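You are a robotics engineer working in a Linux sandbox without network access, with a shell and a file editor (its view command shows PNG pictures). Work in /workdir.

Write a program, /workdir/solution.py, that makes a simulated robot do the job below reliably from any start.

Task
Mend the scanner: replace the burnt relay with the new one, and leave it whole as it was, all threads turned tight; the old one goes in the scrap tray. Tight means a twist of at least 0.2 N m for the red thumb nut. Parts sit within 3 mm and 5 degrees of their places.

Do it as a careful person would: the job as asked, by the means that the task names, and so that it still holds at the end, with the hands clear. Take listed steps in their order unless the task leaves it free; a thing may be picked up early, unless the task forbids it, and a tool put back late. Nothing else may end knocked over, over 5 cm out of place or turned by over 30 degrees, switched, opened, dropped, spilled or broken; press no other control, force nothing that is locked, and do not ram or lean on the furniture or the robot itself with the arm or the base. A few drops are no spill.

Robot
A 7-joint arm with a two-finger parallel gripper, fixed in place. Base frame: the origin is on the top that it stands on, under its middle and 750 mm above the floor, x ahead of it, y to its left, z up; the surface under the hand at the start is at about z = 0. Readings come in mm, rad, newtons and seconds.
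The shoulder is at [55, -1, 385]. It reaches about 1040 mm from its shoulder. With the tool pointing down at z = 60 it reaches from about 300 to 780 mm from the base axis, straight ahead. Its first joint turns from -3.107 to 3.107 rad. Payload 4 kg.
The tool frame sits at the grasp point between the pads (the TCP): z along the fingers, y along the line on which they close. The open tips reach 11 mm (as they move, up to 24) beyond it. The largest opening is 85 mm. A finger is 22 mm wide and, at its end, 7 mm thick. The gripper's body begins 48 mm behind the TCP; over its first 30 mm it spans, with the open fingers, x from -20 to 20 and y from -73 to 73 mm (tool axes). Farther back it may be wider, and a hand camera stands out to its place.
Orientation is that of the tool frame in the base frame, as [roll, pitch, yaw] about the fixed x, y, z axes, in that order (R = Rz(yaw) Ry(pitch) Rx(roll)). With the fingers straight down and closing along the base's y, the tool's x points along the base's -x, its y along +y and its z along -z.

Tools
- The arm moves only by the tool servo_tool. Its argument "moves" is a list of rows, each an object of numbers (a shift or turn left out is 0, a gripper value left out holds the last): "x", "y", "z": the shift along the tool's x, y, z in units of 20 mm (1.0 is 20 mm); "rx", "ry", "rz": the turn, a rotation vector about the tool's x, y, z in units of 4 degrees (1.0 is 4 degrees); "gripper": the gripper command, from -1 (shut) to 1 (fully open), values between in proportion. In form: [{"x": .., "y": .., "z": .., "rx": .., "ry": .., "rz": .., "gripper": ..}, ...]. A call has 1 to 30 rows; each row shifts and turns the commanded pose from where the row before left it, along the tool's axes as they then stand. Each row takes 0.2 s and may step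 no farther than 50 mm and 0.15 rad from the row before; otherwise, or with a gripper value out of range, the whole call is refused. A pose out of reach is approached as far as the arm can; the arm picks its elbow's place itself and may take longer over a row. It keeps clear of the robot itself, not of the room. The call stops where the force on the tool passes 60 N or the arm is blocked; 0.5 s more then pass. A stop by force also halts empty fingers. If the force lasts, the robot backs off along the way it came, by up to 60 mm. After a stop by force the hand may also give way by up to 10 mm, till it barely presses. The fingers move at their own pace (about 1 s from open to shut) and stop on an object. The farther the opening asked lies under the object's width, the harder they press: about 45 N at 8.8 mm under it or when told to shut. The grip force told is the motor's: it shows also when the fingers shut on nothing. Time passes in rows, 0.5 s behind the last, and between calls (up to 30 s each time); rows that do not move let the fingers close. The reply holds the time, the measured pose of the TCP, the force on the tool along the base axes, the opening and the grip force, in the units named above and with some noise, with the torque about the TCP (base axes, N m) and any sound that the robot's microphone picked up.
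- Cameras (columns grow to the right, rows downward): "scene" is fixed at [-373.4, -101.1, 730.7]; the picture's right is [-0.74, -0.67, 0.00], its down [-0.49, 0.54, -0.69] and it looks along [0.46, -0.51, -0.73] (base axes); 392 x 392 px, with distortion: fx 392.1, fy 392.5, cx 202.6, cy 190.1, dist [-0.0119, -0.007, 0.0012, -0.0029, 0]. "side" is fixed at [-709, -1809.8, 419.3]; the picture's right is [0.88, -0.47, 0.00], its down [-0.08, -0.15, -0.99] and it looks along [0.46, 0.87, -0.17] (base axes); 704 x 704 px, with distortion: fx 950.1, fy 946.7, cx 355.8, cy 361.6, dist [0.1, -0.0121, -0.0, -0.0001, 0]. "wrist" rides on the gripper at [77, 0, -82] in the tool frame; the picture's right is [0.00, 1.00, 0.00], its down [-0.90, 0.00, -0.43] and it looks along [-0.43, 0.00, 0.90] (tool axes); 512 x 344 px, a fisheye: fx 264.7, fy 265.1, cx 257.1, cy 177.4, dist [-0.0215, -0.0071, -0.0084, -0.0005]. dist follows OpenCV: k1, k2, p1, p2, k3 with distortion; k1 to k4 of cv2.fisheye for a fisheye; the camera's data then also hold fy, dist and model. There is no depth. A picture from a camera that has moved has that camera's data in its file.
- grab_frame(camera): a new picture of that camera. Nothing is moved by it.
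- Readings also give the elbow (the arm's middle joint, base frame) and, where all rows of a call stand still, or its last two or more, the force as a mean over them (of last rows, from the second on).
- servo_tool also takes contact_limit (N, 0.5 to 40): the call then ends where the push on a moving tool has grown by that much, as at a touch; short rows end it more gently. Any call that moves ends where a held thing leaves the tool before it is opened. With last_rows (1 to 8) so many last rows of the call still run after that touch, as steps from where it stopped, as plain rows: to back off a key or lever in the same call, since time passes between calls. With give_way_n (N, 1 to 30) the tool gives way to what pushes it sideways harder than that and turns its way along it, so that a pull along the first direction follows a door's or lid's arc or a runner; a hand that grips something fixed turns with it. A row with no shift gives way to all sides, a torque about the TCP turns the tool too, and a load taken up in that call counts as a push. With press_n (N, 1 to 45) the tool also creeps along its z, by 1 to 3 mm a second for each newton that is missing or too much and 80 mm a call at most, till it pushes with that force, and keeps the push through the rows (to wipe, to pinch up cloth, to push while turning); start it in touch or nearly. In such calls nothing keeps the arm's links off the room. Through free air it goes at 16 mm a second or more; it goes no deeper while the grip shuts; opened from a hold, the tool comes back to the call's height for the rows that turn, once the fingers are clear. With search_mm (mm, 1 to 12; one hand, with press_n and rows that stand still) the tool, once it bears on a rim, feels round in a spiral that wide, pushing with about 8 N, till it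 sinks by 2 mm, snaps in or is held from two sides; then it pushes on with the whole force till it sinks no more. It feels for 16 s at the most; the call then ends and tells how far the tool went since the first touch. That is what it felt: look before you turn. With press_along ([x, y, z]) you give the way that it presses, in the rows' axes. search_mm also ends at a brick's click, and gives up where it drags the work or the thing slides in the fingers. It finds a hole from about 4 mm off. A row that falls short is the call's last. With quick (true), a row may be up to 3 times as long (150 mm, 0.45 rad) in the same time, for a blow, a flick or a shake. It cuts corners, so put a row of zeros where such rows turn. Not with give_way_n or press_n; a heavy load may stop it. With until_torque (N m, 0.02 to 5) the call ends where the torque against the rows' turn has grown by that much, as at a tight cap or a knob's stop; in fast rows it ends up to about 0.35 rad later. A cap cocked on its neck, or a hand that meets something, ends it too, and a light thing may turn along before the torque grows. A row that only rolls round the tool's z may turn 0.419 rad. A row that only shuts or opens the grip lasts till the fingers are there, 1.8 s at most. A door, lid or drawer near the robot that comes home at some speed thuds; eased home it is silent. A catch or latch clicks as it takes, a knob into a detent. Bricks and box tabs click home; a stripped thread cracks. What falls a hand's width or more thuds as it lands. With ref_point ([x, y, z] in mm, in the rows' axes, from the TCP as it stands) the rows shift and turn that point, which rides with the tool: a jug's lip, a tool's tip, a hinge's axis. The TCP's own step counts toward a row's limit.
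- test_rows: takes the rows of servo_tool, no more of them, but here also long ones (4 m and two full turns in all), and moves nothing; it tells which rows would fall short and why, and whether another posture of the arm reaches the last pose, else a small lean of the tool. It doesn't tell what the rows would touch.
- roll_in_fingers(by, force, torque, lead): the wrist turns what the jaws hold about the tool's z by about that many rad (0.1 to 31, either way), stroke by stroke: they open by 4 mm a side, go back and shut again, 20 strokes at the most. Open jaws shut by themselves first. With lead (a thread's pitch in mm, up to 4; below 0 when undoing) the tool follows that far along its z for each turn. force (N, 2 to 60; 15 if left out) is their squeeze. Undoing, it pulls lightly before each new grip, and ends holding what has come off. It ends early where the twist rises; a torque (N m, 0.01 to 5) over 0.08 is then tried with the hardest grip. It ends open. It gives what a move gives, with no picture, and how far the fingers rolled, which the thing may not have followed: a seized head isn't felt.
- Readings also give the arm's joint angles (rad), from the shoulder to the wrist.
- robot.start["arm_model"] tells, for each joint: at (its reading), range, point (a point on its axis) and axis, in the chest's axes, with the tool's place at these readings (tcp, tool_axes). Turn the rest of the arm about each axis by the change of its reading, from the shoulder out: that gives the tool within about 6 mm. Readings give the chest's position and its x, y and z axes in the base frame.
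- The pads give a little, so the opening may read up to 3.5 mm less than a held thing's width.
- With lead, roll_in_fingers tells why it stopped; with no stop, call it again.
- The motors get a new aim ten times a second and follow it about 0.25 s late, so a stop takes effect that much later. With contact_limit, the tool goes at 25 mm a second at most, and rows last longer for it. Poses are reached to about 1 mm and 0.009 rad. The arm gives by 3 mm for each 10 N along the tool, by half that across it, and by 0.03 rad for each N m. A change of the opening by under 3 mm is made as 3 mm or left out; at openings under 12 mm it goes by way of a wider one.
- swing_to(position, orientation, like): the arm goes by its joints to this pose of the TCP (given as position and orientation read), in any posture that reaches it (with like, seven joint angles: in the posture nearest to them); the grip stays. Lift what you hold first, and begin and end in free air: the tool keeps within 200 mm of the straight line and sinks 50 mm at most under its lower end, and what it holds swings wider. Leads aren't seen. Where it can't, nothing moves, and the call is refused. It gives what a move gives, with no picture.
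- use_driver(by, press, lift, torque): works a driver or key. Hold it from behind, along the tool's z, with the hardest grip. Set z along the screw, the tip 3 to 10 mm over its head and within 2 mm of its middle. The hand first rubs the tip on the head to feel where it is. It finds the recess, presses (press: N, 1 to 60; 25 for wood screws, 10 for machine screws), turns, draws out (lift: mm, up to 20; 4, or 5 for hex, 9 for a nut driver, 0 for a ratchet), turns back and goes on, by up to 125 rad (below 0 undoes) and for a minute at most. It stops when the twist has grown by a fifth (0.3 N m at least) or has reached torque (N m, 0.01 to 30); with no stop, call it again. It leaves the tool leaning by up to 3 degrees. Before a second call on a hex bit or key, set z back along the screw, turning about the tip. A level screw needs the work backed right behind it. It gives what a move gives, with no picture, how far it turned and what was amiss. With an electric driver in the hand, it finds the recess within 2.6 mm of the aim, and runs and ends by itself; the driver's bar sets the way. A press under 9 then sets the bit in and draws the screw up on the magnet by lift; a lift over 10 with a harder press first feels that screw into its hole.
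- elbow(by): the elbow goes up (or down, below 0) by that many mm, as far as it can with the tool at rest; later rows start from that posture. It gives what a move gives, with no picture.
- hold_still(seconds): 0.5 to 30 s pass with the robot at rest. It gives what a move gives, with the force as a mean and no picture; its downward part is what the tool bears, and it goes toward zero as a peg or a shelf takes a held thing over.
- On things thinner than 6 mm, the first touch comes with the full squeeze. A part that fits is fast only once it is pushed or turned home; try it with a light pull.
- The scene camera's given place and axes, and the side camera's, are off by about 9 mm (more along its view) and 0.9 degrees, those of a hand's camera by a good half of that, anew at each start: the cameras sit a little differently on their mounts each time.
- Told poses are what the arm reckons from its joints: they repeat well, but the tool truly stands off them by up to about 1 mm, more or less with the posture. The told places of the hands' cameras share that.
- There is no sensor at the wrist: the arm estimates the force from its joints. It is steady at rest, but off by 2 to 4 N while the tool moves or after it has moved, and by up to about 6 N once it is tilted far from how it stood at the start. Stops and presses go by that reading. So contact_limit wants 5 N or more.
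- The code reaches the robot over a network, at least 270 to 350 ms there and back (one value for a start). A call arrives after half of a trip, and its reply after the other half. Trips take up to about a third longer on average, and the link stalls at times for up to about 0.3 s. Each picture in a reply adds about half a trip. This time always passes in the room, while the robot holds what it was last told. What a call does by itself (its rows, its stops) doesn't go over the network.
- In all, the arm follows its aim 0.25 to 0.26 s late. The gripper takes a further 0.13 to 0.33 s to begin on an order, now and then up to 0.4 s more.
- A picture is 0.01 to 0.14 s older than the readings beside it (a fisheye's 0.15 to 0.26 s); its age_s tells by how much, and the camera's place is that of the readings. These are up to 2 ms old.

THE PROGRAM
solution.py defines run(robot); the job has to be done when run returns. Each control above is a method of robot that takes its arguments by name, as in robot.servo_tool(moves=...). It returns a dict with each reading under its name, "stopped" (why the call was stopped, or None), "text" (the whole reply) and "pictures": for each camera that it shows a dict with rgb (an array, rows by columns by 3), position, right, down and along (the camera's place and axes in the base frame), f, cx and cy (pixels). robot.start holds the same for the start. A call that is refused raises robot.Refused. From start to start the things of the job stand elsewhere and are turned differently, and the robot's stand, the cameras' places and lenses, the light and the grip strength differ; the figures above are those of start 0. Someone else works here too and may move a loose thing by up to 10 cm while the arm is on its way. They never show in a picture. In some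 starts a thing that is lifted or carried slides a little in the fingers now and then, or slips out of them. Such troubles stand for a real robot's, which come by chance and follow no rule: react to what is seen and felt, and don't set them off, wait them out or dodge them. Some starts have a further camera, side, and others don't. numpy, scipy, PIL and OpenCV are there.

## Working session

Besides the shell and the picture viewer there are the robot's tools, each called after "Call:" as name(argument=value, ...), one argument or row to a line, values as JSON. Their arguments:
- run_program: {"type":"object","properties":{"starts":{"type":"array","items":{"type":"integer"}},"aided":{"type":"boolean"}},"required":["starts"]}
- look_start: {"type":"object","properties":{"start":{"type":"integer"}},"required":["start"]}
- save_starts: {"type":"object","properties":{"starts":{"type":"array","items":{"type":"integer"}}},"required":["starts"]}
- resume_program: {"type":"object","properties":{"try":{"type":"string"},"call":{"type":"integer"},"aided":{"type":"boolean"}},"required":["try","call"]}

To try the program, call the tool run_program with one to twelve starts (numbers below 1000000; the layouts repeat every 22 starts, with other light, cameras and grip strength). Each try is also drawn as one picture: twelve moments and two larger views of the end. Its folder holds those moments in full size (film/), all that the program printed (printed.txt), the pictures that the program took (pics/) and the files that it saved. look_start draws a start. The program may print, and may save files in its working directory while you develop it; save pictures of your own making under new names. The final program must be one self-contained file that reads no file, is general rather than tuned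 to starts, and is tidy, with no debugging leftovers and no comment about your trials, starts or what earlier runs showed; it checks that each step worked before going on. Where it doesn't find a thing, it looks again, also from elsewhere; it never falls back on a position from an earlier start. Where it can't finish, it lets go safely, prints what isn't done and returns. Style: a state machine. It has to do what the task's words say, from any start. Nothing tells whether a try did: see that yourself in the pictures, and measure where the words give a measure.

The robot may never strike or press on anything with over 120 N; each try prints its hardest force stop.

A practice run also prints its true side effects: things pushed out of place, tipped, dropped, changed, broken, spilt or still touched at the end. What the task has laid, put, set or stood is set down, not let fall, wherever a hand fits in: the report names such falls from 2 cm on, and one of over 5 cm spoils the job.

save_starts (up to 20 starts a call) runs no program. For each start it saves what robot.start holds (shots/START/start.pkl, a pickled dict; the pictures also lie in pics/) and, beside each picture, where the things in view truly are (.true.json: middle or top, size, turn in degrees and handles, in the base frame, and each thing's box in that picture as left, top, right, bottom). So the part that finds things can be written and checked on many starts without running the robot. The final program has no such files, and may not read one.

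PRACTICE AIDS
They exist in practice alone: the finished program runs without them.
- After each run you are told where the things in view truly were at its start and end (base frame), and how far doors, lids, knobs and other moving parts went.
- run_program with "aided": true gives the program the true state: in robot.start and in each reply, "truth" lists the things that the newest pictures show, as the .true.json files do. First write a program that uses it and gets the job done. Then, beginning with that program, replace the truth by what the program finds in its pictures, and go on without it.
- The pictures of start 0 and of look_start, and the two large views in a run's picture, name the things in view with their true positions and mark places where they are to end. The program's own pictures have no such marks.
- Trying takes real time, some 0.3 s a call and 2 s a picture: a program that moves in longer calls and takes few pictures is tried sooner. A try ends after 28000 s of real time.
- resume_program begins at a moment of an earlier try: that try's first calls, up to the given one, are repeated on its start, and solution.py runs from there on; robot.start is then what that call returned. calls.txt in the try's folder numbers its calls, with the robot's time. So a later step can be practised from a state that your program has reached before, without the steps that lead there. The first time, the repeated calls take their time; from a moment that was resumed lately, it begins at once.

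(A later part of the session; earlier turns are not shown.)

```bash
cd /workdir && cat src/40_view.py src/50_find.py
```

```text
# ---------------------------------------------------------------- pictures

class View:
    """One picture with its camera; a hand's view also knows where the fingers are in the way."""

    def __init__(self, picture, tool=None, opening=None, mount=np.zeros(6)):
        self.image = cv2.GaussianBlur(np.asarray(picture['rgb'], np.float32), (0, 0), 0.6)
        self.told = pose(picture['position'], np.array([picture[k] for k in ('right', 'down', 'along')]).T)
        self.focal = np.array([picture['f'], picture.get('fy', picture['f'])])
        self.centre = np.array([picture['cx'], picture['cy']])
        self.fisheye = picture.get('model') == 'fisheye'
        self.distortion = np.append(picture.get('dist', []), np.zeros(5))
        self.mount = mount
        self.screen = Shape() if tool is None else Shape().add(hand_shape(opening), tool)

    def behind(self, things):
        """The same view, knowing that these things hide what lies behind them."""
        view = copy.copy(self)
        view.screen = solids_of(things).add(self.screen)
        return view

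    def camera(self, mount=None):
        mount = self.mount if mount is None else mount
        return self.told @ pose(mount[:3], turn(np.radians(mount[3:])))

    @property
    def eye(self):
        return self.camera()[:3, 3]

    def project(self, points, mount=None):
        """Pixels of points; those outside the lens's field go far off the picture."""
        local, k = apply(inverse(self.camera(mount)), points), self.distortion
        off_axis = np.hypot(local[..., 0], local[..., 1]) + 1e-9
        angle = np.arctan2(off_axis, local[..., 2])
        if self.fisheye:
            plane = local[..., :2] * (angle * np.polyval([*k[3::-1], 1], angle ** 2) / off_axis)[..., None]
        else:
            x, y = (local[..., i] / np.maximum(local[..., 2], 1e-3) for i in (0, 1))
            square = x * x + y * y
            gain = np.polyval([k[4], k[1], k[0], 1], square)
            plane = np.stack([x * gain + 2 * k[2] * x * y + k[3] * (square + 2 * x * x),
                              y * gain + 2 * k[3] * x * y + k[2] * (square + 2 * y * y)], -1)
        plane[angle > (0.98 if self.fisheye else 0.85)] = -10
        return plane * self.focal + self.centre

    def inside(self, pixels, margin=2):
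        height, width = self.image.shape[:2]
        return ((pixels >= margin) & (pixels <= [width - 1 - margin, height - 1 - margin])).all(-1)

    def colours(self, pixels):
        pixels = np.asarray(pixels, np.float32)
        return cv2.remap(self.image, pixels[..., 0], pixels[..., 1], cv2.INTER_LINEAR,
                         borderMode=cv2.BORDER_REPLICATE)

    def shows(self, points):
        points = np.asarray(points, float)
        hidden = self.screen.hides(self.eye, points.reshape(-1, 3), 0).reshape(points.shape[:-1])
        return self.inside(self.project(points)) & ~hidden


class Borders:
    """Where a view shows the borders of a shape, looked for within so many pixels of its pose."""

    def __init__(self, view, shape, place, reach):
        rows = shape.outline(apply(inverse(place), view.eye))
        rows = rows[view.shows(apply(place, rows[:, 0] + rows[:, 2]))]
        pixels, ahead, outward = (view.project(apply(place, rows[:, 0] + step))
                                  for step in (0, 0.1 * rows[:, 1], 0.1 * rows[:, 2]))
        good = view.inside(pixels) & view.inside(ahead) & (np.linalg.norm(ahead - pixels, axis=1) > 1e-3)
        rows, pixels, along, outward = rows[good], pixels[good], (ahead - pixels)[good], (outward - pixels)[good]
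        along /= np.linalg.norm(along, axis=1, keepdims=True)
        normals = along[:, ::-1] * [1, -1]
        self.normals = normals * np.sign((normals * outward).sum(1, keepdims=True))
        self.view, self.points = view, rows[:, 0]
        self.offsets, self.strength = np.zeros(len(rows)), np.zeros(len(rows))
        if len(rows):
            self._search(pixels, along, rows[:, 5], reach)
        self.targets = (pixels * self.normals).sum(1) + self.offsets

    def _search(self, pixels, along, tones, reach):
        steps = np.arange(-reach - 1.5, reach + 1.6, 0.5)
        lines = pixels[:, None] + steps[None, :, None] * self.normals[:, None]
        colours = sum(self.view.colours(lines + side * along[:, None]) for side in (-0.8, 0, 0.8)) / 3
        profile = np.einsum('nsc,nc->ns', colours, tones)
        drop, steps = profile[:, :-4] - profile[:, 4:], steps[2:-2]
        before, middle, after = drop[:, :-2], drop[:, 1:-1], drop[:, 2:]
        peaks = np.where((middle >= before) & (middle > after), np.maximum(middle, 0), 0)
        best = (np.sqrt(peaks) * np.exp(-0.5 * (steps[1:-1] / reach) ** 2)).argmax(1)
        before, middle, after, peak = (a[np.arange(len(best)), best] for a in (before, middle, after, peaks))
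        fraction = (before - after) / np.minimum(before - 2 * middle + after, -1e-6)
        self.offsets = steps[1:-1][best] + 0.25 * np.clip(fraction, -1, 1)
        self.strength = np.clip((peak - 4) / 16, 0, 1)

    def misses(self, place, mount=None):
        return (self.view.project(apply(place, self.points), mount) * self.normals).sum(1) - self.targets


def settle(measure, start, play, reaches):
    """Fit parameters to borders; measure(values, reach) gives a miss function and the borders' strength.

    Each parameter is held to its start within its play, and a play of 0 fixes it.  The last
    parameter is the pixels by which blur swells every shape.
    """
    values, play = np.array(start, float), np.array(play, float)
    free = np.flatnonzero(play)
    for reach in reaches:
        miss, strength = measure(values, reach)
        if len(strength) < 6:
            break
        base = miss(values)
        slopes = np.stack([(miss(values + 0.02 * np.eye(len(values))[i]) - base) / 0.02 for i in free], 1)
        step = np.zeros(len(free))
        for scale in np.geomspace(reach, max(0.5, reach / 5), 5):
            weights = strength / (1 + ((base + slopes @ step) / scale) ** 2) ** 2 / max(0.6, scale) ** 2
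            normal = slopes.T @ (slopes * weights[:, None]) + np.diag(play[free] ** -2.0)
            step = -np.linalg.solve(normal, slopes.T @ (weights * base) + (values - start)[free] / play[free] ** 2)
        values[free] += step
    miss, strength = measure(values, 2.0)
    support = strength * np.exp(-0.5 * (miss(values) / 0.9) ** 2)
    return values, support.sum() / max(len(support), 12)


def nudged(place, values, axes=np.eye(3)):
    """A pose shifted (mm) and turned about its origin (degrees) along the given axes."""
    return pose(place[:3, 3] + axes @ values[:3], turn(axes @ np.radians(values[3:6])) @ place[:3, :3])


def fit(views, shape, place, play, axes=np.eye(3), reaches=(6, 4, 3, 2, 2)):
    """The pose that lays a shape's borders on the views, and the share of them that is confirmed."""
    def measure(values, reach):
        found = [Borders(view, shape, nudged(place, values, axes), reach) for view in views]
        return (lambda v: np.concatenate([b.misses(nudged(place, v, axes)) for b in found]) + v[6],
                np.concatenate([b.strength for b in found]))

    values, quality = settle(measure, np.zeros(7), [*play, 0.15], reaches)
    return nudged(place, values, axes), quality


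def fit_mount(views, shape, place, mount):
    """Learn how the hand's camera truly sits, from views of one thing on the bench from several sides."""
    def measure(values, reach):
        for view in views:
            view.mount = values[6:12]
        found = [Borders(view, shape, nudged(place, values), reach) for view in views]
        return (lambda v: np.concatenate([b.misses(nudged(place, v), v[6:12]) for b in found]) + v[12],
                np.concatenate([b.strength for b in found]))

    start = np.concatenate([np.zeros(6), mount, [0]])
    play = [20, 20, 0, 0, 0, 10, 8, 8, 8, 1.5, 1.5, 1.5, 0.3]
    values, quality = settle(measure, start, play, (14, 12, 9, 6, 4, 3, 2, 2))
    return values[6:12], nudged(place, values), quality


# ---------------------------------------------------------------- finding things

def bench_grid(centre, count, cell):
    """Points on the bench, count cells to each side of a centre; the first index runs along x."""
    steps = np.arange(-count, count + 1) * cell
    return np.stack(np.broadcast_arrays(steps[:, None] + centre[0], steps[None] + centre[1], 0.0), -1)


def border_maps(view, grid, tone, directions):
    """For each direction, how clearly the tone drops that way at each point of a level grid."""
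    pixels = view.project(grid)
    level = cv2.GaussianBlur(view.colours(pixels) @ tone.astype(np.float32), (0, 0), 0.8)
    slope_x, slope_y = np.gradient(level)
    size = np.hypot(slope_x, slope_y) + 1e-6
    weight = np.minimum(size / 6, 1) * cv2.erode(view.inside(pixels).astype(np.uint8), np.ones((5, 5)))
    ways = circle(2, sides=directions).astype(np.float32)
    agreement = np.maximum(np.tensordot(ways, -np.array([slope_x, slope_y]) / size, 1), 0)
    return weight * np.square(np.square(agreement))


def border_stacks(views, grid, cell, tone, levels, directions):
    """For each level, counted in cells over the bench, the border maps of it and of every second level above."""
    order = sorted(levels, key=lambda level: (level % 2, level))
    volume = np.empty((len(order), directions, *grid.shape[:2]), np.uint8)
    for index, level in enumerate(order):
        maps = sum(border_maps(view, grid + UP * level * cell, tone, directions) for view in views)
        volume[index] = maps * 255 / len(views)
    return {level: volume[index:] for index, level in enumerate(order)}


def borders_from_above(shape, count):
    """Some points on the borders that a shape shows from above, their outward bearings and their tones."""
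    rows = np.vstack([shape.outline(400 * unit(side) + 1000 * UP) for side in range(45, 360, 90)])
    rows = rows[np.abs(rows[:, 1, 2]) < 0.9]
    rows = rows[np.linspace(0, len(rows) - 1, count).astype(int)]
    normals = np.cross(rows[:, 1], UP)
    return rows[:, 0], bearing(normals.T * np.sign((normals * rows[:, 2]).sum(1))), list(map(tuple, rows[:, 5]))


def guesses(views, shape, rests, centre, span, ceiling=0.0, directions=24):
    """The likeliest poses of a shape within a span of a centre, by a vote of its edges.

    Each rest is tried at every heading, and raised off the bench up to the ceiling.
    """
    size = np.linalg.norm(shape.edges[:, 0] - shape.middle, axis=1).max()
    cell = max(min(size / 12, 4.0), span / 130, 2.5 if ceiling else 1.0)
    borders = [borders_from_above(Shape().add(shape, rest), 60 if ceiling else 90) for rest in rests]
    reach = max(np.linalg.norm(points[:, :2], axis=1).max() for points, _, _ in borders)
    inner, rim, rises = int(span / cell), int(reach / cell) + 1, np.arange(0, int(ceiling / cell) + 1, 2)
    grid, width = bench_grid(centre, inner + rim, cell), 2 * inner + 1
    levels, found = collections.defaultdict(set), []
    for points, _, tones in borders:
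        for z, tone in zip(points[:, 2], tones):
            levels[tone].update(round(z / cell) + rises)
    by_tone = {tone: border_stacks(views, grid, cell, np.array(tone), levels[tone], directions) for tone in levels}
    for rest, (points, outward, tones) in zip(rests, borders):
        stacks = [by_tone[tone][round(z / cell)][:len(rises)] for z, tone in zip(points[:, 2], tones)]
        best, best_heading = np.zeros((2, len(rises), width, width), np.int16)
        for heading in range(0, 360, int(np.degrees(2 * cell / reach)) or 1):
            cells = np.round(apply(flat(0, 0, heading), points)[:, :2] / cell).astype(int) + rim
            ways = np.round((outward + heading) * directions / 360).astype(int) % directions
            score = np.zeros_like(best)
            for maps, way, (i, j) in zip(stacks, ways, cells):
                score += maps[:, way, i:i + width, j:j + width]
            best_heading[score > best] = heading
            best = np.maximum(best, score)
        top = best.max(0)
        peaks = np.argwhere((top == cv2.dilate(top, np.ones((9, 9)))) & (top > 10 * len(points)))
        for i, j in peaks[np.argsort(-top[tuple(peaks.T)])[:40]]:
            k = best[:, i, j].argmax()
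            found.append((top[i, j], flat(*grid[i + rim, j + rim, :2], best_heading[k, i, j], rises[k] * cell) @ rest))
    return [place for _, place in sorted(found, key=lambda guess: -guess[0])]


def quarter_turns(shape, place):
    """A pose turned round the shape's middle, about whichever of its axes stands upright."""
    axis, middle = np.eye(3)[np.abs(place[2, :3]).argmax()], pose(shape.middle)
    return [place @ middle @ pose(axes=turn(axis * quarter * np.pi / 2)) @ inverse(middle) for quarter in range(4)]


def locate(views, shape, rests, centre, span, allowed=lambda place: True, rise=0.0, tilt=0.0, ceiling=0.0,
           hunch=None):
    """The pose of a shape that the views confirm best, and how well they do."""
    def plausible(place):
        return any(view.shows(apply(place, shape.middle)) for view in views) and allowed(place)

    def evidence(found):
        place, quality = found
        return allowed(place) * quality ** 2 * sum(len(Borders(view, shape, place, 2).points) for view in views)

    def best_of(places):
        play, reaches = [10, 10, rise, tilt, tilt, 10], (8, 6, 4, 3, 2, 2)
        return max((fit(views, shape, place, play, reaches=reaches) for place in places), key=evidence)

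    votes = filter(plausible, guesses(views, shape, rests, centre, span, ceiling))
    likeliest = list(itertools.islice(votes, 60 if ceiling else 8)) + ([] if hunch is None else [hunch])
    if not likeliest:
        return None, 0.0
    place, quality = best_of(quarter_turns(shape, best_of(likeliest)[0]))
    return place, quality * allowed(place)


def front_edge(views, leaflet, things):
    """The straight step in brightness where the bench ends, as a pose whose +y side is the top."""
    corners, best = solids_of(things).corners, (0.0, None)
    for angle in np.arange(-8, 8.1, 0.5):
        frame = leaflet @ flat(0, 0, angle)
        across = apply(inverse(frame), corners)[:, 1].min() - np.arange(0.0, 350, 3)
        lines = np.stack(np.broadcast_arrays(np.arange(-250.0, 251, 10)[None], across[:, None], 0.0), -1)
        steps = []
        for view in views:
            inner, outer = (view.project(apply(frame, lines + [0, side, 0])) for side in (4, -4))
            steps.append(np.clip((view.colours(outer) - view.colours(inner)).mean(2) / 16, -1, 1) * view.inside(outer))
        scores = np.abs(np.mean(steps, (0, 2))) * np.linspace(1, 0.6, len(across))
        if scores.max() > best[0]:
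            best = scores.max(), frame @ flat(0, across[scores.argmax()])
    return best[1] if best[0] > 0.25 else leaflet @ flat(0, apply(inverse(leaflet), corners)[:, 1].min())


def stamp(canvas, cells, margin):
    """Fill the hull of some cells, grown by a margin."""
    grown = (cells[:, None] + circle(2 * margin, sides=12)[None]).reshape(-1, 2)
    cv2.fillConvexPoly(canvas, cv2.convexHull(np.round(grown[:, ::-1] * 16).astype(np.int32)), 1, shift=4)
    return canvas


class Bench:
    """A map of the bare top between the leaflet and the front edge."""

    CELL, COUNT = 4.0, 215

    def __init__(self, views, leaflet, edge, things):
        self.grid = bench_grid(ARM_AXIS, self.COUNT, self.CELL)
        self.leaflet, self.edge = leaflet, edge
        strip = self.holds(self.grid)
        points, known = self.grid[strip], solids_of(things)
        bare = np.zeros(len(points), bool)
        for view in views:
            spread = cv2.morphologyEx(view.image, cv2.MORPH_GRADIENT, np.ones((3, 3))).max(2)
            even = spread < 6 + 0.07 * view.image.mean(2)
            near = np.linalg.norm(points - view.eye, axis=1) < 2 * view.eye[2]
            seen = np.flatnonzero(view.shows(points) & near & ~bare)
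            seen = seen[~known.hides(view.eye, points[seen], -4)]
            columns, rows = np.round(view.project(points[seen])).astype(int).T
            bare[seen] = even[rows, columns]
        self.bare = np.zeros(strip.shape, np.uint8)
        self.bare[strip] = bare
        self.bare = cv2.medianBlur(self.bare | self.footprints(things, 24), 3) & strip

    def holds(self, points):
        outward = self.edge[:3, 0] * np.sign(self.edge[:3, 0] @ (self.leaflet[:3, 3] - ARM_AXIS))
        return ((apply(inverse(self.leaflet), points)[..., 1] < 0) & (apply(inverse(self.edge), points)[..., 1] > 0)
                & ((points - ARM_AXIS) @ outward > -20))

    def footprints(self, things, margin):
        covered = np.zeros(self.grid.shape[:2], np.uint8)
        for thing in things:
            cells = (apply(thing.place, thing.shape.corners) - ARM_AXIS)[:, :2] / self.CELL + self.COUNT
            stamp(covered, cells, margin / self.CELL)
        return covered

    def spots(self, outline, things, margin, stride=2):
        """Rows of x, y and heading, in easy reach, where an outline lies on bare top clear of the things."""
        free = self.bare & ~self.footprints(things, 1)
        left, top, width, height = cv2.boundingRect(free)
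        window = np.s_[max(top - 1, 0):top + height + 1, max(left - 1, 0):left + width + 1]
        taken, grid = 1 - free[window].astype(np.float32), self.grid[window][::stride, ::stride]
        handy = (radius(grid) > 270) & (radius(grid) < 685)
        size, found = int((np.linalg.norm(outline, axis=1).max() + margin) / self.CELL) + 2, []
        for heading in bearing(self.edge[:, 0]) + np.arange(0, 180, 15):
            cells = apply(flat(0, 0, heading), np.vstack([outline, -outline]))[:, :2] / self.CELL + size
            kernel = stamp(np.zeros((2 * size + 1,) * 2, np.float32), cells, margin / self.CELL)
            points = grid[(cv2.filter2D(taken, -1, kernel)[::stride, ::stride] < 0.5) & handy]
            found += [points + UP * heading, points + UP * (heading + 180)]
        return np.vstack(found)

    def rule_out(self, thing):
        self.bare &= ~self.footprints([thing], 4)
```

```bash
cd /workdir && cat src/60_arm.py
```

```text
# ---------------------------------------------------------------- moving

SHOULDER = ARM_AXIS + 385 * UP
UPPER_ARM, FOREARM, WRIST = 421.0, 314.0, 310.0
NEAREST_WRIST = 243.0
ELBOW_ROOM = 30.0
TWIST_LIMIT = 160.0
SLACK = 14.0    # how much wider than a part the fingers open for it


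class Trouble(Exception):
    """A step did not work."""


def polar(tool):
    """A tool pose as azimuth, radius, height, the wrist's twist, and its swing about x and y."""
    axis = np.cross(-UP, tool[:3, 2])
    size = np.linalg.norm(axis)
    swing = axis / max(size, 1e-9) * np.arctan2(size, -tool[2, 2])
    around, heading = azimuth(tool[:3, 3]), bearing(turn(-swing) @ tool[:3, 0])
    return np.array([around, radius(tool[:3, 3]), tool[2, 3], wrap(heading - around), swing[0], swing[1]])


def from_polar(around, out, height, twisted, swing_x=0.0, swing_y=0.0):
    return pose(ARM_AXIS + unit(around) * out + UP * height, turn([swing_x, swing_y, 0]) @ down(around + twisted))


def twist(tool):
    return polar(tool)[3]


def lean(tool):
    return angle_between(tool[:3, 2], -UP)


def way_out(tool):
    """The steepest way up that runs along the pads."""
    way = UP - tool[2, 1] * tool[:3, 1]
    return way / np.linalg.norm(way)


def backed(tool, distance):
    return shifted(tool, way_out(tool) * distance)


def strain(tool):
    """How far a pose lies beyond the arm's reach or the wrist's bend; below 0 it can be taken."""
    wrist = apply(tool, -UP * WRIST) - SHOULDER
    span = np.linalg.norm(wrist)
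    cosine = (FOREARM ** 2 + span ** 2 - UPPER_ARM ** 2) / (2 * FOREARM * span)
    pitch = np.arcsin(wrist[2] / span) - np.arccos(np.clip(cosine, -1, 1))
    bend = angle_between(unit(bearing(wrist)) * np.cos(pitch) + UP * np.sin(pitch), tool[:3, 2])
    return max(244 - span, span - 716, bend - 112)


def off_the_base(tool, pivot):
    """The pose, leant about a point so far beyond the TCP if the elbow could not bend that close in."""
    short = max(0.0, NEAREST_WRIST - radius(tool[:3, 3]))
    point = pose(apply(tool, UP * pivot))
    return point @ pose(axes=turn(unit(azimuth(tool[:3, 3]) + 90) * short / WRIST)) @ inverse(point) @ tool


def difference(start, end):
    """The shift and the turn vector from one pose to another, in the axes of the first."""
    step = inverse(start) @ end
    return step[:3, 3], turn_vector(step[:3, :3])


def rows_along(path):
    steps = (difference(start, end) for start, end in zip(path, path[1:]))
    return [dict(zip(('x', 'y', 'z', 'rx', 'ry', 'rz'), map(float, [*shift / 20, *np.degrees(vector) / 4])))
            for shift, vector in steps]


def grip_row(opening):
    return {'gripper': float(np.clip(opening / 42.5 - 1, -1, 1))}


def line(start, end, step):
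    shift, vector = difference(start, end)
    count = int(max(np.linalg.norm(shift) / step, np.linalg.norm(vector) / 0.1)) + 1
    return [start @ pose(shift * share, turn(vector * share)) for share in np.linspace(0, 1, count + 1)]


def sweep(corners, pace=1.0):
    """Poses through corners given in polar terms, slowing down at each."""
    path = [from_polar(*corners[0])]
    for start, end in zip(corners, corners[1:]):
        change = np.abs(end - start)
        length = np.linalg.norm([np.radians(change[0]) * max(start[1], end[1]), change[1], change[2]])
        angle = np.radians(abs(end[0] + end[3] - start[0] - start[3])) + np.linalg.norm(change[4:])
        strides = max(length / 42, angle / 0.14) / pace
        if strides > 0.01:
            count = int(strides + 2.9)
            paces = np.minimum(np.minimum(np.arange(count), np.arange(count)[::-1]) * 0.35 + 0.35, 1)
            path += [from_polar(*(start + (end - start) * share)) for share in np.cumsum(paces) / paces.sum()]
    return path


@functools.cache
def hand_balls(opening):
    """Balls (x, y, z, radius) that fill the hand, in the tool frame."""
    half, tip = opening / 2, finger_reach(opening)
    balls = [(0, 0, -72, 24), (0, 0, -105, 42), (0, 0, -145, 42), (0, 0, -190, 46), (0, 0, -245, 48),
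             (0, 0, -WRIST, 60), (85, 0, -103, 22), (60, 0, -120, 20), (-40, 0, -112, 25)]
    for side in (-1, 1):
        balls += [(x, side * (half + 3.5), tip - back, 3.5) for x in (-8, 0, 8) for back in (3, 13, 23, 33)]
        balls += [(0, side * (43 + half / 4), z, 20) for z in (-68, -90)]
        balls += [(0, side * (half + 15), tip - 49, 15), (68, side * 25, -160, 25)]
    return np.array(balls, float)


class Room:
    """What the hand has to keep clear of."""

    def __init__(self, things):
        solids = solids_of(things).solids
        self.normals = np.vstack([normals for normals, _ in solids])
        self.offsets = np.concatenate([offsets for _, offsets in solids])
        self.firsts = np.cumsum([0] + [len(offsets) for _, offsets in solids[:-1]])

    def gaps(self, tool, balls):
        """Each ball's distance to the nearest thing, and to the bench."""
        points = apply(tool, balls[:, :3])
        distances = np.maximum.reduceat(points @ self.normals.T - self.offsets, self.firsts, axis=1).min(1)
        return distances - balls[:, 3], points[:, 2] - balls[:, 3]

    def clearance(self, path, balls):
        return min(np.min(self.gaps(tool, balls)) for tool in path)

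    def fits(self, tool, opening, margin=8.0):
        """Whether the hand has room to come down to a pose; the fingers may pass closer than the rest."""
        balls = hand_balls(opening)
        finger = balls[:, 3] < 5
        for rise in (0, 15, 30, 60, 100, 160):
            to_things, to_bench = self.gaps(shifted(backed(tool, min(rise, 50)), max(rise - 50, 0) * UP), balls)
            if (to_things < np.where(finger, margin / 4, margin)).any() or (to_bench[~finger] < margin).any():
                return False
        return True

    def admits(self, tool, opening, margin=8.0):
        """Whether the arm reaches a pose and the hand fits in there."""
        reached = abs(twist(tool)) <= TWIST_LIMIT and max(strain(tool), strain(shifted(tool, 70 * UP))) <= 0
        return reached and self.fits(tool, opening, margin)


class Linkage:
    """The arm's joints; left to itself, the arm turns them as little as it can."""

    def __init__(self, start):
        model, chest = start['arm_model'], pose(start['chest position'], np.transpose(start['chest axes']))
        self.angles, self.limits = np.array(model['at']), np.transpose(model['range'])
        self.points, self.axes = apply(chest, model['point']), model['axis'] @ chest[:3, :3].T
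        self.tool = chest @ pose(model['tcp'], np.transpose(model['tool_axes']))

    def posture(self, joints):
        """The tool's pose, and a point and the axis of each joint."""
        link, points, axes = np.eye(4), [], []
        for point, axis, turned in zip(self.points, self.axes, turn(self.axes * (joints - self.angles)[:, None])):
            points.append(apply(link, point))
            axes.append(link[:3, :3] @ axis)
            link = link @ pose(point - turned @ point, turned)
        return link @ self.tool, np.array(points), np.array(axes)

    def forearms(self, joints, path):
        """Balls that fill the elbow and the forearm, at each pose of a path."""
        for target in path:
            for _ in range(2):
                tool, points, axes = self.posture(joints)
                slopes = np.vstack([np.cross(axes, tool[:3, 3] - points).T / 1000, axes.T])
                miss = np.append((target - tool)[:3, 3] / 1000, turn_vector(target[:3, :3] @ tool[:3, :3].T))
                wanted = joints + np.linalg.lstsq(slopes, miss, rcond=0.003)[0]
                free = np.clip(wanted, *self.limits) == wanted
                joints = joints + np.linalg.lstsq(slopes * free, miss, rcond=0.003)[0]
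            yield np.column_stack([[points[3], points[3:5].mean(0)], [95, 85]])


class Arm:
    """The robot's controls; every move is reckoned from the measured pose."""

    def __init__(self, robot):
        self.robot, self.linkage = robot, Linkage(robot.start)
        self.mount, self.backdrop = np.zeros(6), None
        self.load, self.pinch = None, 0.0
        self._note(robot.start)

    def _note(self, reply):
        self.reply, self.opening, self.joints = reply, reply['opening'], np.array(reply['joint angles'])
        self.tool = pose(reply['position'], Rotation.from_euler('xyz', reply['orientation']).as_matrix())
        if self.load:
            self.load.place = self.tool @ self.load.in_hand
            if self.opening < self.pinch - 5 or 'left the tool' in (reply['stopped'] or ''):
                part, self.load = self.load, None
                part.where = LOST
                raise Trouble(f'the {part.name} slipped out of the fingers')

    @property
    def height(self):
        return self.tool[2, 3]

    @property
    def wound_up(self):
        """Whether the wrist is bent over backward."""
        return self.joints[5] < 0

    def view(self, picture):
        return View(picture, self.tool, self.opening, self.mount)

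    def look(self):
        return self.view(self.robot.grab_frame(camera='wrist')['pictures']['wrist'])

    def run(self, rows, **options):
        """Run rows; tells whether something stopped them."""
        for first in range(0, len(rows), 30):
            self._note(self.robot.servo_tool(moves=rows[first:first + 30], **options))
            if self.reply['stopped']:
                return True
        return False

    def raise_elbow(self, tolerance=0.45):
        if abs(self.joints[2]) > tolerance:
            self._note(self.robot.elbow(by=300))

    def elbow_gaps(self, path):
        """The room between the elbow and the backdrop at each pose of a path."""
        if self.backdrop is None:
            return [np.inf] * len(path)
        return [self.backdrop.gaps(np.eye(4), balls)[0].min() for balls in self.linkage.forearms(self.joints, path)]

    @property
    def cramped(self):
        return self.elbow_gaps([self.tool])[0] < ELBOW_ROOM + 8


    def glide(self, path):
        """Go along a path, raising the elbow where it needs that; tells whether something stopped the arm."""
        for _ in range(6):
            gaps = self.elbow_gaps(path)
            count = next((count for count, gap in enumerate(gaps) if gap < min(ELBOW_ROOM, gaps[0] - 4)), len(path))
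            stopped = self.run(rows_along(path[:count]))
            if stopped or count == len(path):
                return stopped
            self.raise_elbow(0)
            path = [self.tool] + path[count:]
        raise Trouble('no room for the elbow')

    def follow(self, path):
        if self.glide(path):
            raise Trouble(f"the arm was stopped: {self.reply['stopped']}")

    def can_follow(self, path):
        rows = rows_along(path[:-1:len(path) // 29 + 1] + path[-1:])
        try:
            return 'fall short' not in self.robot.test_rows(moves=rows)['text']
        except self.robot.Refused:
            return False

    def balls(self):
        balls = hand_balls(self.opening)
        if self.load:
            points = apply(self.load.in_hand, self.load.shape.balls[:, :3])
            balls = np.vstack([balls, np.pad(points, ((0, 0), (0, 1)))])
        return balls

    def route(self, start, end, room, balls):
        """The lowest clear way up, round and down to a pose, else a sloping one, else None."""
        first, last = polar(start), polar(end)
        if start is self.tool and abs(first[3]) > 150:
            first[3] -= 360 * round((first[3] - np.degrees(self.joints[6])) / 360)
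        if apart(start, end) < 6 and np.linalg.norm(difference(start, end)[1]) < 0.06:
            return sweep([first, last])
        needed = min(12.0, room.clearance([shifted(end, UP * 60)], balls) - 1)
        bearable = max(0.0, strain(start) + 3)
        low, high = sorted((first[2], last[2]))
        for height in [*high + np.array([0, 15, 30, 50, 75, 100, 130, 170, 220, 280]), *np.arange(high - 30, low, -30)]:
            over = [np.array([*corner[:2], max(height, corner[2]), *corner[3:]]) for corner in (first, last)]
            midway = (over[0] + over[1]) / 2 * [1, 0, 1, 0, 0, 0] + [0, 450, 0, 0, 0, 0]
            for corners in (over, [over[0], midway, over[1]]):
                across = sweep(corners, 0.33)
                if max(map(strain, across)) < bearable and room.clearance(across, balls) >= needed:
                    return sweep([first, *corners, last])
        return None

    def travel(self, target, room):
        path = self.route(self.tool, target, room, self.balls())
        if path is None:
            raise Trouble('no clear way')
        self.follow(path)
        if np.linalg.norm(difference(self.tool, target)[0]) > 12:
            raise Trouble('the arm fell short of its aim')
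        self.raise_elbow()

    def swing(self, target):
        """Go by the joints to a pose, with the elbow up and the wrist bent the usual way."""
        angles = Rotation.from_matrix(target[:3, :3]).as_euler('xyz')
        posture = [float(np.radians(azimuth(target[:3, 3]))), 0.5, 0.0, 1.6, 0.0, 1.1, 0.0]
        self._note(self.robot.swing_to(position=target[:3, 3].tolist(), orientation=angles.tolist(), like=posture))

    def steer(self, target, within=0.35):
        """Close the last gap to a pose in free air."""
        for _ in range(4):
            shift, vector = difference(self.tool, target)
            if np.linalg.norm(shift[:2]) < within and abs(shift[2]) < 1 and np.linalg.norm(vector) < within / 70:
                break
            self.follow(line(self.tool, target, 10))

    def feel(self, target, limit=6.0, step=5.0):
        """Go straight to a pose until something is touched; tells whether it was."""
        return self.run(rows_along(line(self.tool, target, step)), contact_limit=limit)

    def lower(self, target, limit=6.0, beyond=0.0, step=5.0):
        """Go down to a pose, or a little beyond to find what bears there; gives the height left over."""
        for _ in range(4):
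            before = self.height
            touched = self.feel(shifted(target, -UP * beyond), limit, step)
            if not touched or self.height < target[2, 3] + 1.5 or self.height > before - 1.5:
                break
        return self.height - target[2, 3]

    def draw_up(self, height, limit, step=5.0):
        """Lift straight to a height unless something holds back; tells whether it got there."""
        for _ in range(4):
            before = self.height
            if not self.feel(at_height(self.tool, height), limit, step):
                return True
            if self.height < before + 1.5:
                break
        return False

    def wiggle_in(self, force, reach):
        self.run([{}] * 3, press_n=force, search_mm=reach)

    def press(self, force):
        """Push along the tool; tells whether something snapped in."""
        self.run([{}] * 8, press_n=force)
        return 'snap' in self.reply['text']

    def open(self, opening):
        self.load = None
        if abs(self.opening - opening) > 3:
            self.run([grip_row(opening)])

    def take(self, part, width):
        """Shut the fingers on a part and make sure that they hold something of its width."""
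        self.run([grip_row(0)])
        if not -4.5 < self.opening - width < 3:
            found = self.opening
            self.open(width + SLACK)
            raise Trouble(f'the fingers shut to {found:.0f} mm on the {part.name}')
        part.where, part.in_hand = HELD, inverse(self.tool) @ part.place
        self.load, self.pinch = part, self.opening

    def roll(self, degrees, rise=0.0):
        """Rows that turn the tool about its axis, anticlockwise from above, while it rises."""
        count = int(abs(degrees) / 23.9) + 1
        return [{'rz': float(-degrees / count / 4), 'z': float(-rise / count / 20)}] * count

    def twist_tight(self, torque):
        """Turn what is between the fingers clockwise; tells whether its twist rose to the torque."""
        self._note(self.robot.roll_in_fingers(by=2.0, force=20, torque=torque, lead=1.0))
        return 'rose to the torque' in self.reply['text']
```

```bash
cd /workdir && cat src/70_plan.py; sed -n 1,300p src/80_job.py
```

```text
# ---------------------------------------------------------------- grasps and spots

MOST_LEAN = 57.0

# The tool's pose in a part's own frame, the part's width there, and the opening with which the fingers come and go.
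Grasp = collections.namedtuple('Grasp', 'tool width opening')


def finger_tips(opening):
    corners = rectangle(22, opening + 14)
    return np.column_stack([corners, np.full(4, finger_reach(opening))])


def lowest_tip(tool, opening):
    return apply(tool, finger_tips(opening))[:, 2].min()


def is_handy(tool):
    """Whether the wrist is not twisted far and the fingers do not point away from the base."""
    return abs(twist(tool)) < 115 and tool[:3, 2] @ unit(azimuth(tool[:3, 3])) < 0.35


def upright_grasps(part):
    """The grasps with the fingers straight down on an upright part."""
    return [Grasp(pose(UP * part.height, down(spin)), part.width, part.width + SLACK) for spin in part.kind.spins]


def pinches(part, place, slack=SLACK):
    """The grasps that take a part however it lies, with the finger tips a little over what it lies on."""
    bottom = max(apply(place, part.shape.corners)[:, 2].min(), 0)
    for hold, side, degrees in itertools.product(part.kind.holds, (1, -1), (-52, -45, -38, -30, -15, 0, 15, 30, 38, 45, 52)):
        across = side * place[:3, :3] @ hold.axis
        if abs(across[2]) > np.sin(np.radians(MOST_LEAN)):
            continue
        along = np.cross(UP, across) / np.linalg.norm(across[:2])
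        axes = np.column_stack([along, across, np.cross(along, across)]) @ turn([0, np.radians(degrees), 0])
        tool = pose(apply(place, hold.middle) - (finger_reach(hold.width) - hold.depth) * axes[:, 2], axes)
        tips = min(lowest_tip(tool, opening) for opening in (hold.width, hold.width + slack)) - bottom
        for rise in {max(0, floor - tips) for floor in ((2, 5, 8.5) if abs(degrees) <= 30 else (2,))}:
            if rise < hold.depth + 5 and lean(tool) < MOST_LEAN:
                yield Grasp(inverse(place) @ backed(tool, rise), hold.width, hold.width + slack)


def releases(part, grasp, rung):
    """The poses over a spot in which a grasp can let a part go so that it rests on a rung, each with its cost."""
    for tilted, spin in itertools.product(rung, part.kind.spins):
        place = tilted @ flat(0, 0, spin)
        tool = place @ grasp.tool
        if lean(tool) < MOST_LEAN:
            bulk = hand_balls(grasp.opening)[hand_balls(grasp.opening)[:, 3] > 5]
            drop = max(0, 1 - lowest_tip(tool, grasp.width), 9 - (apply(tool, bulk[:, :3])[:, 2] - bulk[:, 3]).min())
            if drop < 10:
                tilt = angle_between(tilted[2, :3], rung[0][2, :3])
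                yield lean(tool) ** 2 / 45 + 0.3 * tilt + 3 * drop, shifted(place, UP * drop)


def awkwardness(part, place, grasp):
    """Leaning, shallow, wide, tight and off-centre grasps are the worse ones."""
    tips = apply(grasp.tool, UP * finger_reach(grasp.width))
    tool = place @ grasp.tool
    return (lean(tool) ** 2 / 45 + 0.5 * tool[2, 3] + 0.5 * abs(tips[0] - part.shape.middle[0])
            + 0.5 * grasp.width + 5 * (grasp.width + SLACK - grasp.opening))


def transfers(part, place, grasps, rungs):
    """Pairs of a grasp and a release that bring a part from a pose to one of the rungs, the best first."""
    found = [(cost + awkwardness(part, place, grasp), grasp, release)
             for grasp in grasps for rung in rungs for cost, release in releases(part, grasp, rung)]
    return [(grasp, release) for _, grasp, release in sorted(found, key=lambda transfer: transfer[0])]


def lay_out(bench, parts, things, near, margin):
    """Spots on the bench for all these parts and the hand that sets them down, or None."""
    if not parts:
        return []
    part, room, tried = parts[0], Room(things), np.zeros((0, 3))
    grasp = inverse(part.in_hand) if part.where == HELD else upright_grasps(part)[0].tool
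    outline = np.vstack([part.shape.corners, apply(grasp, finger_tips(part.width + SLACK))])
    spots = bench.spots(outline, things, margin)
    twists = wrap(spots[:, 2] + bearing(grasp[:, 0]) - bearing((spots - ARM_AXIS).T))
    costs = np.linalg.norm(spots[:, :2] - near[:2], axis=1) + 0.5 * np.abs(radius(spots) - 450) + 0.5 * np.abs(twists)
    dead_ends = 0
    for spot in spots[np.argsort(costs)]:
        if ((np.linalg.norm(tried[:, :2] - spot[:2], axis=1) < 30) & (np.abs(wrap(tried[:, 2] - spot[2])) < 20)).any():
            continue
        tried = np.vstack([tried, spot])
        if room.admits(flat(*spot) @ grasp, part.width + SLACK, 12):
            laid = Thing(part.name, part.shape, flat(*spot))
            others = lay_out(bench, parts[1:], things + [laid], near, margin)
            if others is not None:
                return [laid] + others
            dead_ends += 1
            if dead_ends > 3 * len(parts):
                break
    return None


def pushes(bench, part, room):
    """Where the shut hand starts and ends to push a part to where the fingers get round it, the best first."""
    grasps, found = list(pinches(part, part.place)), []
    axes = np.vstack([(part.place @ flat(0, 0, spin))[:3, :3].T for spin in part.kind.spins])
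    headings = {round(bearing(side * axis)) for axis in axes for side in (1, -1) if abs(axis[2]) < 0.5}

    def gap(shift):
        return room.gaps(shifted(part.place, shift + 3 * UP), part.shape.balls)[0].min()

    for heading, distance in itertools.product(headings, (25, 50, 90)):
        way, shares = unit(heading), np.linspace(0, 1, 5)
        behind = part.middle - way * (((part.middle - apply(part.place, part.shape.corners)) @ way).max() + 16)
        starts = (pose((*behind[:2], max(part.bottom, 0) + 3 + finger_reach(0)), down(heading + spin))
                  for spin in range(0, 360, 90))
        starts = [start for start in starts
                  if all(room.admits(shifted(start, way * (distance + 7) * share), 0) for share in shares)]
        free = min(gap(way * distance * share) for share in shares) > min(gap(0), 0) - 1
        if starts and free and all(bench.holds(part.middle + way * distance + 30 * unit(side)) for side in range(0, 360, 45)):
            moved = shifted(part.place, way * (distance - 5))
            count = sum(room.admits(moved @ grasp.tool, grasp.opening) for grasp in grasps)
            if count:
                start = min(starts, key=lambda tool: abs(twist(tool)))
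                found.append((distance / np.sqrt(count), start, shifted(start, way * (distance + 7))))
    return [(start, end) for _, start, end in sorted(found, key=lambda push: push[0])]


def onward_grasps(part, rank):
    """The grasps that take a part further up its ladder from a rung, the best first."""
    if not rank:
        return upright_grasps(part)
    rest, above = part.kind.ladder[rank][0], part.kind.ladder[:rank]
    itself = Room([Thing(part.name, part.shape, rest)])
    grasps = [grasp for grasp in pinches(part, rest) if itself.fits(rest @ grasp.tool, grasp.opening)]
    return list({id(grasp): grasp for grasp, _ in transfers(part, rest, grasps, above)}.values())[:12]


def moves(bench, part, grasps, things, reserved, tried):
    """Ways to get a part upright, the best first: a grasp, and the pose in which the part is let go.

    Where no grasp sets it upright at once, it is laid where the next one takes it up the ladder, and not
    the way in which that has been tried before.
    """
    room, rungs = Room(things), part.kind.ladder
    aims = [(0, things + reserved, 14)] + [(rank, things, margin) for rank in range(len(rungs)) for margin in (14, 5)]
    for rank, others, margin in aims:
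        rest, later, onward = rungs[rank][0], Room(others), onward_grasps(part, rank)

        def leads_on(spot, goal):
            if rank and any(np.linalg.norm(difference(before, goal)[1]) < 0.45 for before in tried):
                return False
            tools = ((spot @ rest @ grasp.tool, grasp.opening) for grasp in onward)
            return any(is_handy(tool) and later.admits(tool, opening, 10) for tool, opening in tools)

        for grasp, release in transfers(part, part.place, grasps, [rungs[rank]])[:24]:
            put = release @ grasp.tool
            outline = np.vstack([apply(place, part.shape.corners) for place in (release, rest)]) * [1, 1, 0]
            spots = bench.spots(outline, others, margin, stride=6 if margin > 10 else 3)
            twists = wrap(spots[:, 2] + bearing(put[:, 1]) + 90 - bearing((spots - ARM_AXIS).T))
            costs = (np.abs(radius(spots) - 500) + 0.3 * np.linalg.norm(spots[:, :2] - part.middle[:2], axis=1)
                     + np.abs(twists - twist(part.place @ grasp.tool) / 2))
            likeliest = (flat(*spot) for spot in spots[np.argsort(costs)][:2500])
            good = (spot for spot in likeliest
                    if room.admits(spot @ put, grasp.opening) and leads_on(spot, spot @ release))
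            yield from ((grasp, spot @ release) for spot in itertools.islice(good, 0, 20, 5))

# ---------------------------------------------------------------- the job

SURE = 0.55         # share of a shape's borders that a picture has to confirm
THREAD = 6.0        # turns, and mm, from the start of a post's thread to the nut's seat
TIGHT = 0.4         # N m
MOST_STEPS = 220


class Job:
    """A state machine: each state is a method that does one step, checks it and returns the next."""

    def __init__(self, robot):
        self.robot, self.arm = robot, Arm(robot)
        self.stand, self.wall = Thing('stand', STAND, np.eye(4)), Thing('wall', WALL)
        self.scanner, self.leaflet = Thing('scanner', CHASSIS), Thing('leaflet', LEAFLET)
        self.tray, self.holder = Thing('scrap tray', TRAY), Thing('relay holder', HOLDER)
        self.nuts = [Part(f'{name} thumb nut', NUT, NUT_KIND, flat(x, 0, 0, NUT_SEAT))
                     for name, x in zip(('first', 'second'), POSTS)]
        self.plates = [Part('shield plate', SHIELD, SHIELD_KIND, flat(0, 0, 0, 91)),
                       Part('driver board', DRIVER, DRIVER_KIND, flat(0, 0, 0, 71)),
                       Part('hold-down bar', BAR, BAR_KIND, flat(0, 0, 0, 55))]
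        self.relays = [Part('relay', BURNT_RELAY, RELAY_KIND, flat(x, 0, 0, SOCKET_FLOOR)) for x in SOCKETS]
        self.new = Part('new relay', GOOD_RELAY, RELAY_KIND, None)
        self.parts = self.plates + self.nuts + self.relays + [self.new]
        self.burnt = self.bench = self.part = None
        self.high_views, self.low_views, self.failed_grasps, self.laid_askew = [], [], [], []
        self.tight, self.regrip = set(self.nuts), False
        self.troubles = collections.Counter()

    def run(self):
        state, steps = self.find_scanner, 0
        while state:
            steps += 1
            if steps == MOST_STEPS:
                state = self.give_up
            try:
                state = state()
            except (Trouble, ValueError, self.robot.Refused) as trouble:
                state = self.after_trouble(state, trouble)

    # What is known

    def things(self, *without):
        things = [self.stand, self.wall, self.scanner, self.leaflet, self.tray, self.holder]
        things += [part for part in self.parts if part.where != LOST]
        return [thing for thing in things if thing.place is not None and thing not in without]

    def room(self, *without):
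        return Room(self.things(self.arm.load, *without))

    def fitted(self):
        return [part for part in self.parts if part.where == FITTED]

    def opening_up(self):
        return self.burnt is None or self.burnt.where == FITTED

    def to_come_off(self):
        return [part for part in self.plates + self.nuts if part.where == FITTED and self.opening_up()]

    def put_scanner(self, place):
        self.scanner.place = place
        for part in self.fitted():
            part.place = place @ part.seat

    def scanner_shape(self, whole):
        """The scanner as it now is; unless whole, only the edges that have no play count."""
        shape = Shape().add(CHASSIS)
        for part in self.fitted():
            shape.add(part.shape, part.seat, part.shape is GOOD_RELAY or (whole and part.kind is not RELAY_KIND))
        return shape

    def spots_for(self, parts, *without):
        for margin in (16, 9, 4):
            laid = lay_out(self.bench, parts, self.things(self.arm.load, *without), self.scanner.middle, margin)
            if laid is not None:
                return laid
        raise Trouble('no room on the bench')

    # Looking

    def travel(self, tool, *without):
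        self.arm.travel(tool, self.room(*without))

    def look_from(self, point, height, twisted, degrees=0.0):
        """A view from over a point, or from the nearest pose that is clear."""
        room, around = self.room(), azimuth(point)
        for rise, share, out in itertools.product((0, 30, 60, 100, 150), (1, 0.5), (670, 620)):
            spot = ARM_AXIS + unit(around) * np.clip(radius(point), 290, out) + UP * (height + rise)
            tool = pose(spot, down(around + twisted * share, degrees))
            if strain(tool) < 0 and room.clearance([tool], self.arm.balls()) > 15:
                self.arm.travel(tool, room)
                return self.arm.look()
        raise Trouble('no clear place to look from')

    def overview(self, around, attempt):
        """Two views from high up that take in the bench; each attempt is from somewhere else."""
        aside = (0, 1, -1)[attempt % 3]
        return [self.look_from(ARM_AXIS + unit(around + 9 * aside) * out, 335, 30 * aside, 15) for out in (560, 330)]

    def could_lie(self, thing, others):
        """A test of a thing's pose: before the leaflet and inside nothing else; a plate may hang over the edge."""
        room, overhang = Room(others), 30 if thing in self.plates else 6

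        def allowed(place):
            if thing is self.leaflet:
                return apply(inverse(place), self.scanner.middle)[1] < -50
            before_leaflet = -apply(inverse(self.leaflet.place), apply(place, thing.shape.middle))[1]
            to_things, to_bench = room.gaps(place, thing.shape.balls)
            core = room.clearance([place], np.append(thing.shape.middle, 0)[None])
            return 0 < before_leaflet < 450 and core > 1 and to_things.min() > -6 and to_bench.min() > -overhang

        return allowed

    def spot(self, thing, views, centre, span, close=False):
        """Look for a thing in some views; tells whether it was found."""
        small = [part for part in self.nuts + [self.new] if part.where == LOOSE]
        others = self.things(thing, *(small if thing in self.plates else []))
        views, allowed = [view.behind(others) for view in views], self.could_lie(thing, others)
        rests, play = (tumbles(thing.shape), (10, 10, 112)) if close and thing.askew else (thing.rests, ())
        found = {shape: locate(views, shape, rests, centre, span, allowed, *play, hunch=thing.place)
                 for shape in ((BURNT_RELAY, BURNT_ON_GREEN) if thing is self.burnt else (thing.shape,))}
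        thing.shape = max(found, key=lambda shape: found[shape][1])
        place, quality = found[thing.shape]
        if quality < (SURE if close else SURE - 0.1):
            return False
        if thing.shape is NUT:
            place = place @ flat(0, 0, bearing(place[2]) + 90)
        elif thing is not self.leaflet:
            place = facing_like(place, thing.place)
        thing.place = place
        if thing.askew and -6 < thing.bottom < 3.5:
            thing.place = shifted(place, -UP * thing.bottom)
        return True

    def look_closely(self, thing, point):
        """Measure a thing near a point from two sides or, if it may be askew, from four; tells whether it is there."""
        height = 170 if thing.where == LOST else thing.top + 90
        if thing.askew:
            twists = np.copysign(1, twist(self.arm.tool)) * np.array([135, 45, -45, -135])
            views = [self.look_from(point + 60 * unit(azimuth(point) + twisted), height, twisted) for twisted in twists]
        else:
            first = np.copysign(50, twist(self.arm.tool))
            views = [self.look_from(point, height, twisted) for twisted in (first, -first)]
        return self.spot(thing, views, point, 130, close=True)

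    def find(self, thing):
        """Bring a loose thing's place up to date, looking ever more widely."""
        if thing.place is not None and self.look_closely(thing, thing.middle):
            return
        around = azimuth(self.scanner.middle)
        for attempt, along in enumerate((0, -90, 90)):
            spotted = self.spot(thing, self.overview(around, attempt), ARM_AXIS + unit(around) * 500, 400)
            if spotted and self.look_closely(thing, thing.middle):
                return
            if thing.where == LOST and self.look_closely(thing, apply(self.scanner.place, along * ALONG)):
                return
        raise Trouble(f'the {thing.name} is nowhere to be seen')

    def scanner_views(self):
        """Views of the scanner from above or, with a plate in the way, from beside it."""
        place, middle = self.scanner.place, self.scanner.middle
        along = wrap(bearing(place[:, 0]) - azimuth(middle), 180)
        if self.arm.load in self.plates:
            side = np.sign(apply(inverse(place), self.arm.tool[:3, 3])[1]) * 130 * place[:3, 1]
            points = [middle + side, middle - side]
            stations = [(point, wrap(bearing(place[:, 0]) - azimuth(point), 180)) for point in points]
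        else:
            stations = [(middle, along), (middle, along - np.copysign(90, along))]
        for point, twisted in stations:
            yield self.look_from(point, 170, twisted)

    def measure_scanner(self, count=1):
        """Make sure where the scanner stands, from at least so many views; gives the views."""
        views, before = [], self.scanner.place
        for view in self.scanner_views():
            views.append(view.behind(self.things(self.scanner, *self.fitted())))
            place, quality = fit(views, self.scanner_shape(False), before, [3, 3, 0, 0, 0, 2])
            moved = np.linalg.norm(apply(place, CHASSIS.corners) - apply(before, CHASSIS.corners), axis=1).max()
            if len(views) >= count and quality > SURE and moved < 1.5:
                if not self.arm.load:
                    self.put_scanner(place)
                return views
        if quality < SURE:
            place, quality = locate(views, self.scanner_shape(True), UPRIGHT, before[:3, 3], 160)
            if quality < SURE - 0.1:
                raise Trouble('the scanner is not where it was')
        self.put_scanner(facing_like(place, before))
        return views

    def height_over_seat(self, part, views):
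        """How far a part stands over its seat, by the pictures; None unless they show it squarely there."""
        views = [view.behind([other for other in self.fitted() if other is not part]) for view in views]
        seat, play = self.scanner.place @ part.seat, [0, 0, 3, 0, 0, 0] if part in self.nuts else [1, 1, 3, 3, 3, 2]
        fits = [fit(views, part.shape, shifted(seat, UP * rise), play) for rise in (0, 3, 6)]
        place, quality = max(fits, key=lambda found: found[1])
        shift, vector = difference(seat, place)
        square = np.linalg.norm(shift[:2]) < 2.5 and np.linalg.norm(vector) < np.radians(3)
        return shift[2] if square and quality > SURE - 0.1 else None

    def measure_in_hand(self):
        """See how the held part sits in the fingers now; tells whether the picture shows it."""
        arm, part = self.arm, self.arm.load
        view, tool, spin = arm.look(), arm.tool, 0 if part in self.nuts else 0.5

        def slid(place):
            return np.linalg.norm(apply(place, part.shape.middle) - part.middle)

        def likelihood(found):
            return found[1] - 0.014 * slid(found[0]) - 0.001 * angle_between(found[0][:3, 2], part.place[:3, 2])

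        place, quality = fit([view], part.shape, part.place, [1, 0.5, 0, 0.3, 0.5, spin], tool[:3, :3])
        if quality < SURE + 0.1 or slid(place) > 1.5:
            starts = (tool @ pose((slide, 0, sink), turn([0, np.radians(tip), 0])) @ part.in_hand
                      for slide, sink, tip in itertools.product(range(-16, 17, 4), (-4, 0, 4, 8), (-14, -7, 0, 7, 14)))
            fits = (fit([view], part.shape, start, [4, 0.5, 3, 0.5, 5, spin], tool[:3, :3]) for start in starts)
            place, quality = max([(place, quality)] + [found for found in fits if found[1] > SURE + 0.05], key=likelihood)
        if quality > SURE - 0.15:
            part.in_hand, part.place = inverse(tool) @ place, place
        return quality > SURE - 0.15

    def make_sure_of(self, thing):
        """One more look from where the hand is: the thing must not have been moved meanwhile."""
        fitted = self.fitted() if thing is self.scanner else []
        shape = self.scanner_shape(True) if fitted else thing.shape
        view = self.arm.look().behind(self.things(thing, *fitted))
        place, quality = fit([view], shape, thing.place, [2, 2, 0, 0, 0, 1])
        if quality < SURE - 0.2 or apart(place, thing.place) > 4:
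            raise Trouble(f'the {thing.name} is no longer where it was')

    # Handling

    def tool_for(self, place):
        return off_the_base(place @ inverse(self.arm.load.in_hand), self.arm.load.height)

    def reach_for(self, part, tool, opening):
        """Bring the open fingers down round a part, feeling the way."""
        arm = self.arm
        self.travel(backed(tool, 50))
        arm.open(opening)
        self.make_sure_of(self.scanner if part.where == FITTED else part)
        if arm.lower(backed(tool, 4)) > 3:
            raise Trouble(f'the fingers did not get down round the {part.name}')
        arm.steer(tool, 0.7)
        if part.where == LOOSE and part is not self.burnt:
            self.make_sure_of(part)

    def pick_up(self, part, grasp):
        """Take a loose part and lift it clear of what it lay on."""
        arm = self.arm
        self.failed_grasps.append(part.place @ grasp.tool)
        self.reach_for(part, part.place @ grasp.tool, grasp.opening)
        arm.take(part, grasp.width)
        on_scanner = part.top > 35 and apart(part.place, self.scanner.place) < 200
        if not arm.draw_up(arm.height + (POST_TOP + 8 - part.bottom if on_scanner else 15), 15):
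            self.let_go(LOST)
            raise Trouble(f'the {part.name} is caught on something')
        self.failed_grasps.clear()

    def push_out(self, part):
        """Push a part into the open with the shut fingers, if there is a way."""
        arm = self.arm
        for start, end in pushes(self.bench, part, self.room(part))[:1]:
            arm.open(0)
            self.travel(shifted(start, 45 * UP))
            if arm.lower(start) < 3:
                arm.feel(end, 10)
            arm.draw_up(arm.height + 45, 15)
        self.failed_grasps.clear()

    def has_failed(self, tool):
        """Whether a grasp like this one has just been tried in vain."""
        changes = (difference(failed, tool) for failed in self.failed_grasps)
        return any(np.linalg.norm(shift) < 3 and np.linalg.norm(vector) < 0.1 for shift, vector in changes)

    def straight_grasps(self, part):
        """The grasps from straight above that the hand has room for, if a part stands upright on the bench."""
        if part.place[2, 2] < 0.99 or part.place[2, 3] > 2.5:
            return []
        room = self.room(part)
        return [grasp for grasp in upright_grasps(part) if room.admits(part.place @ grasp.tool, grasp.opening)]

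    def way_to(self, tool, opening):
        """The empty hand's way into a grasp, or None if there is no room for it."""
        arm, room = self.arm, self.room()
        path = room.admits(tool, opening) and arm.route(arm.tool, backed(tool, 50), room, arm.balls())
        return path + [tool] if path else None

    def plan_move(self, part, grasps):
        """The best grasp and release on a part's way to upright that the arm can follow."""
        arm, room, reserved = self.arm, self.room(part), self.spots_for(self.to_come_off(), part)
        options = moves(self.bench, part, grasps, self.things(part), reserved, self.laid_askew)
        for grasp, goal in itertools.islice(options, 200):
            take, put = part.place @ grasp.tool, goal @ grasp.tool
            there = [arm.tool] if arm.load else self.way_to(take, grasp.opening)
            onward = arm.route(shifted(take, UP * 45), shifted(put, UP * 45), room, hand_balls(grasp.opening))
            if onward and arm.can_follow(there + onward + [put]):
                return grasp, goal
        raise Trouble(f'no way to set the {part.name} upright')

    def set_down(self, place, borne=True):
```

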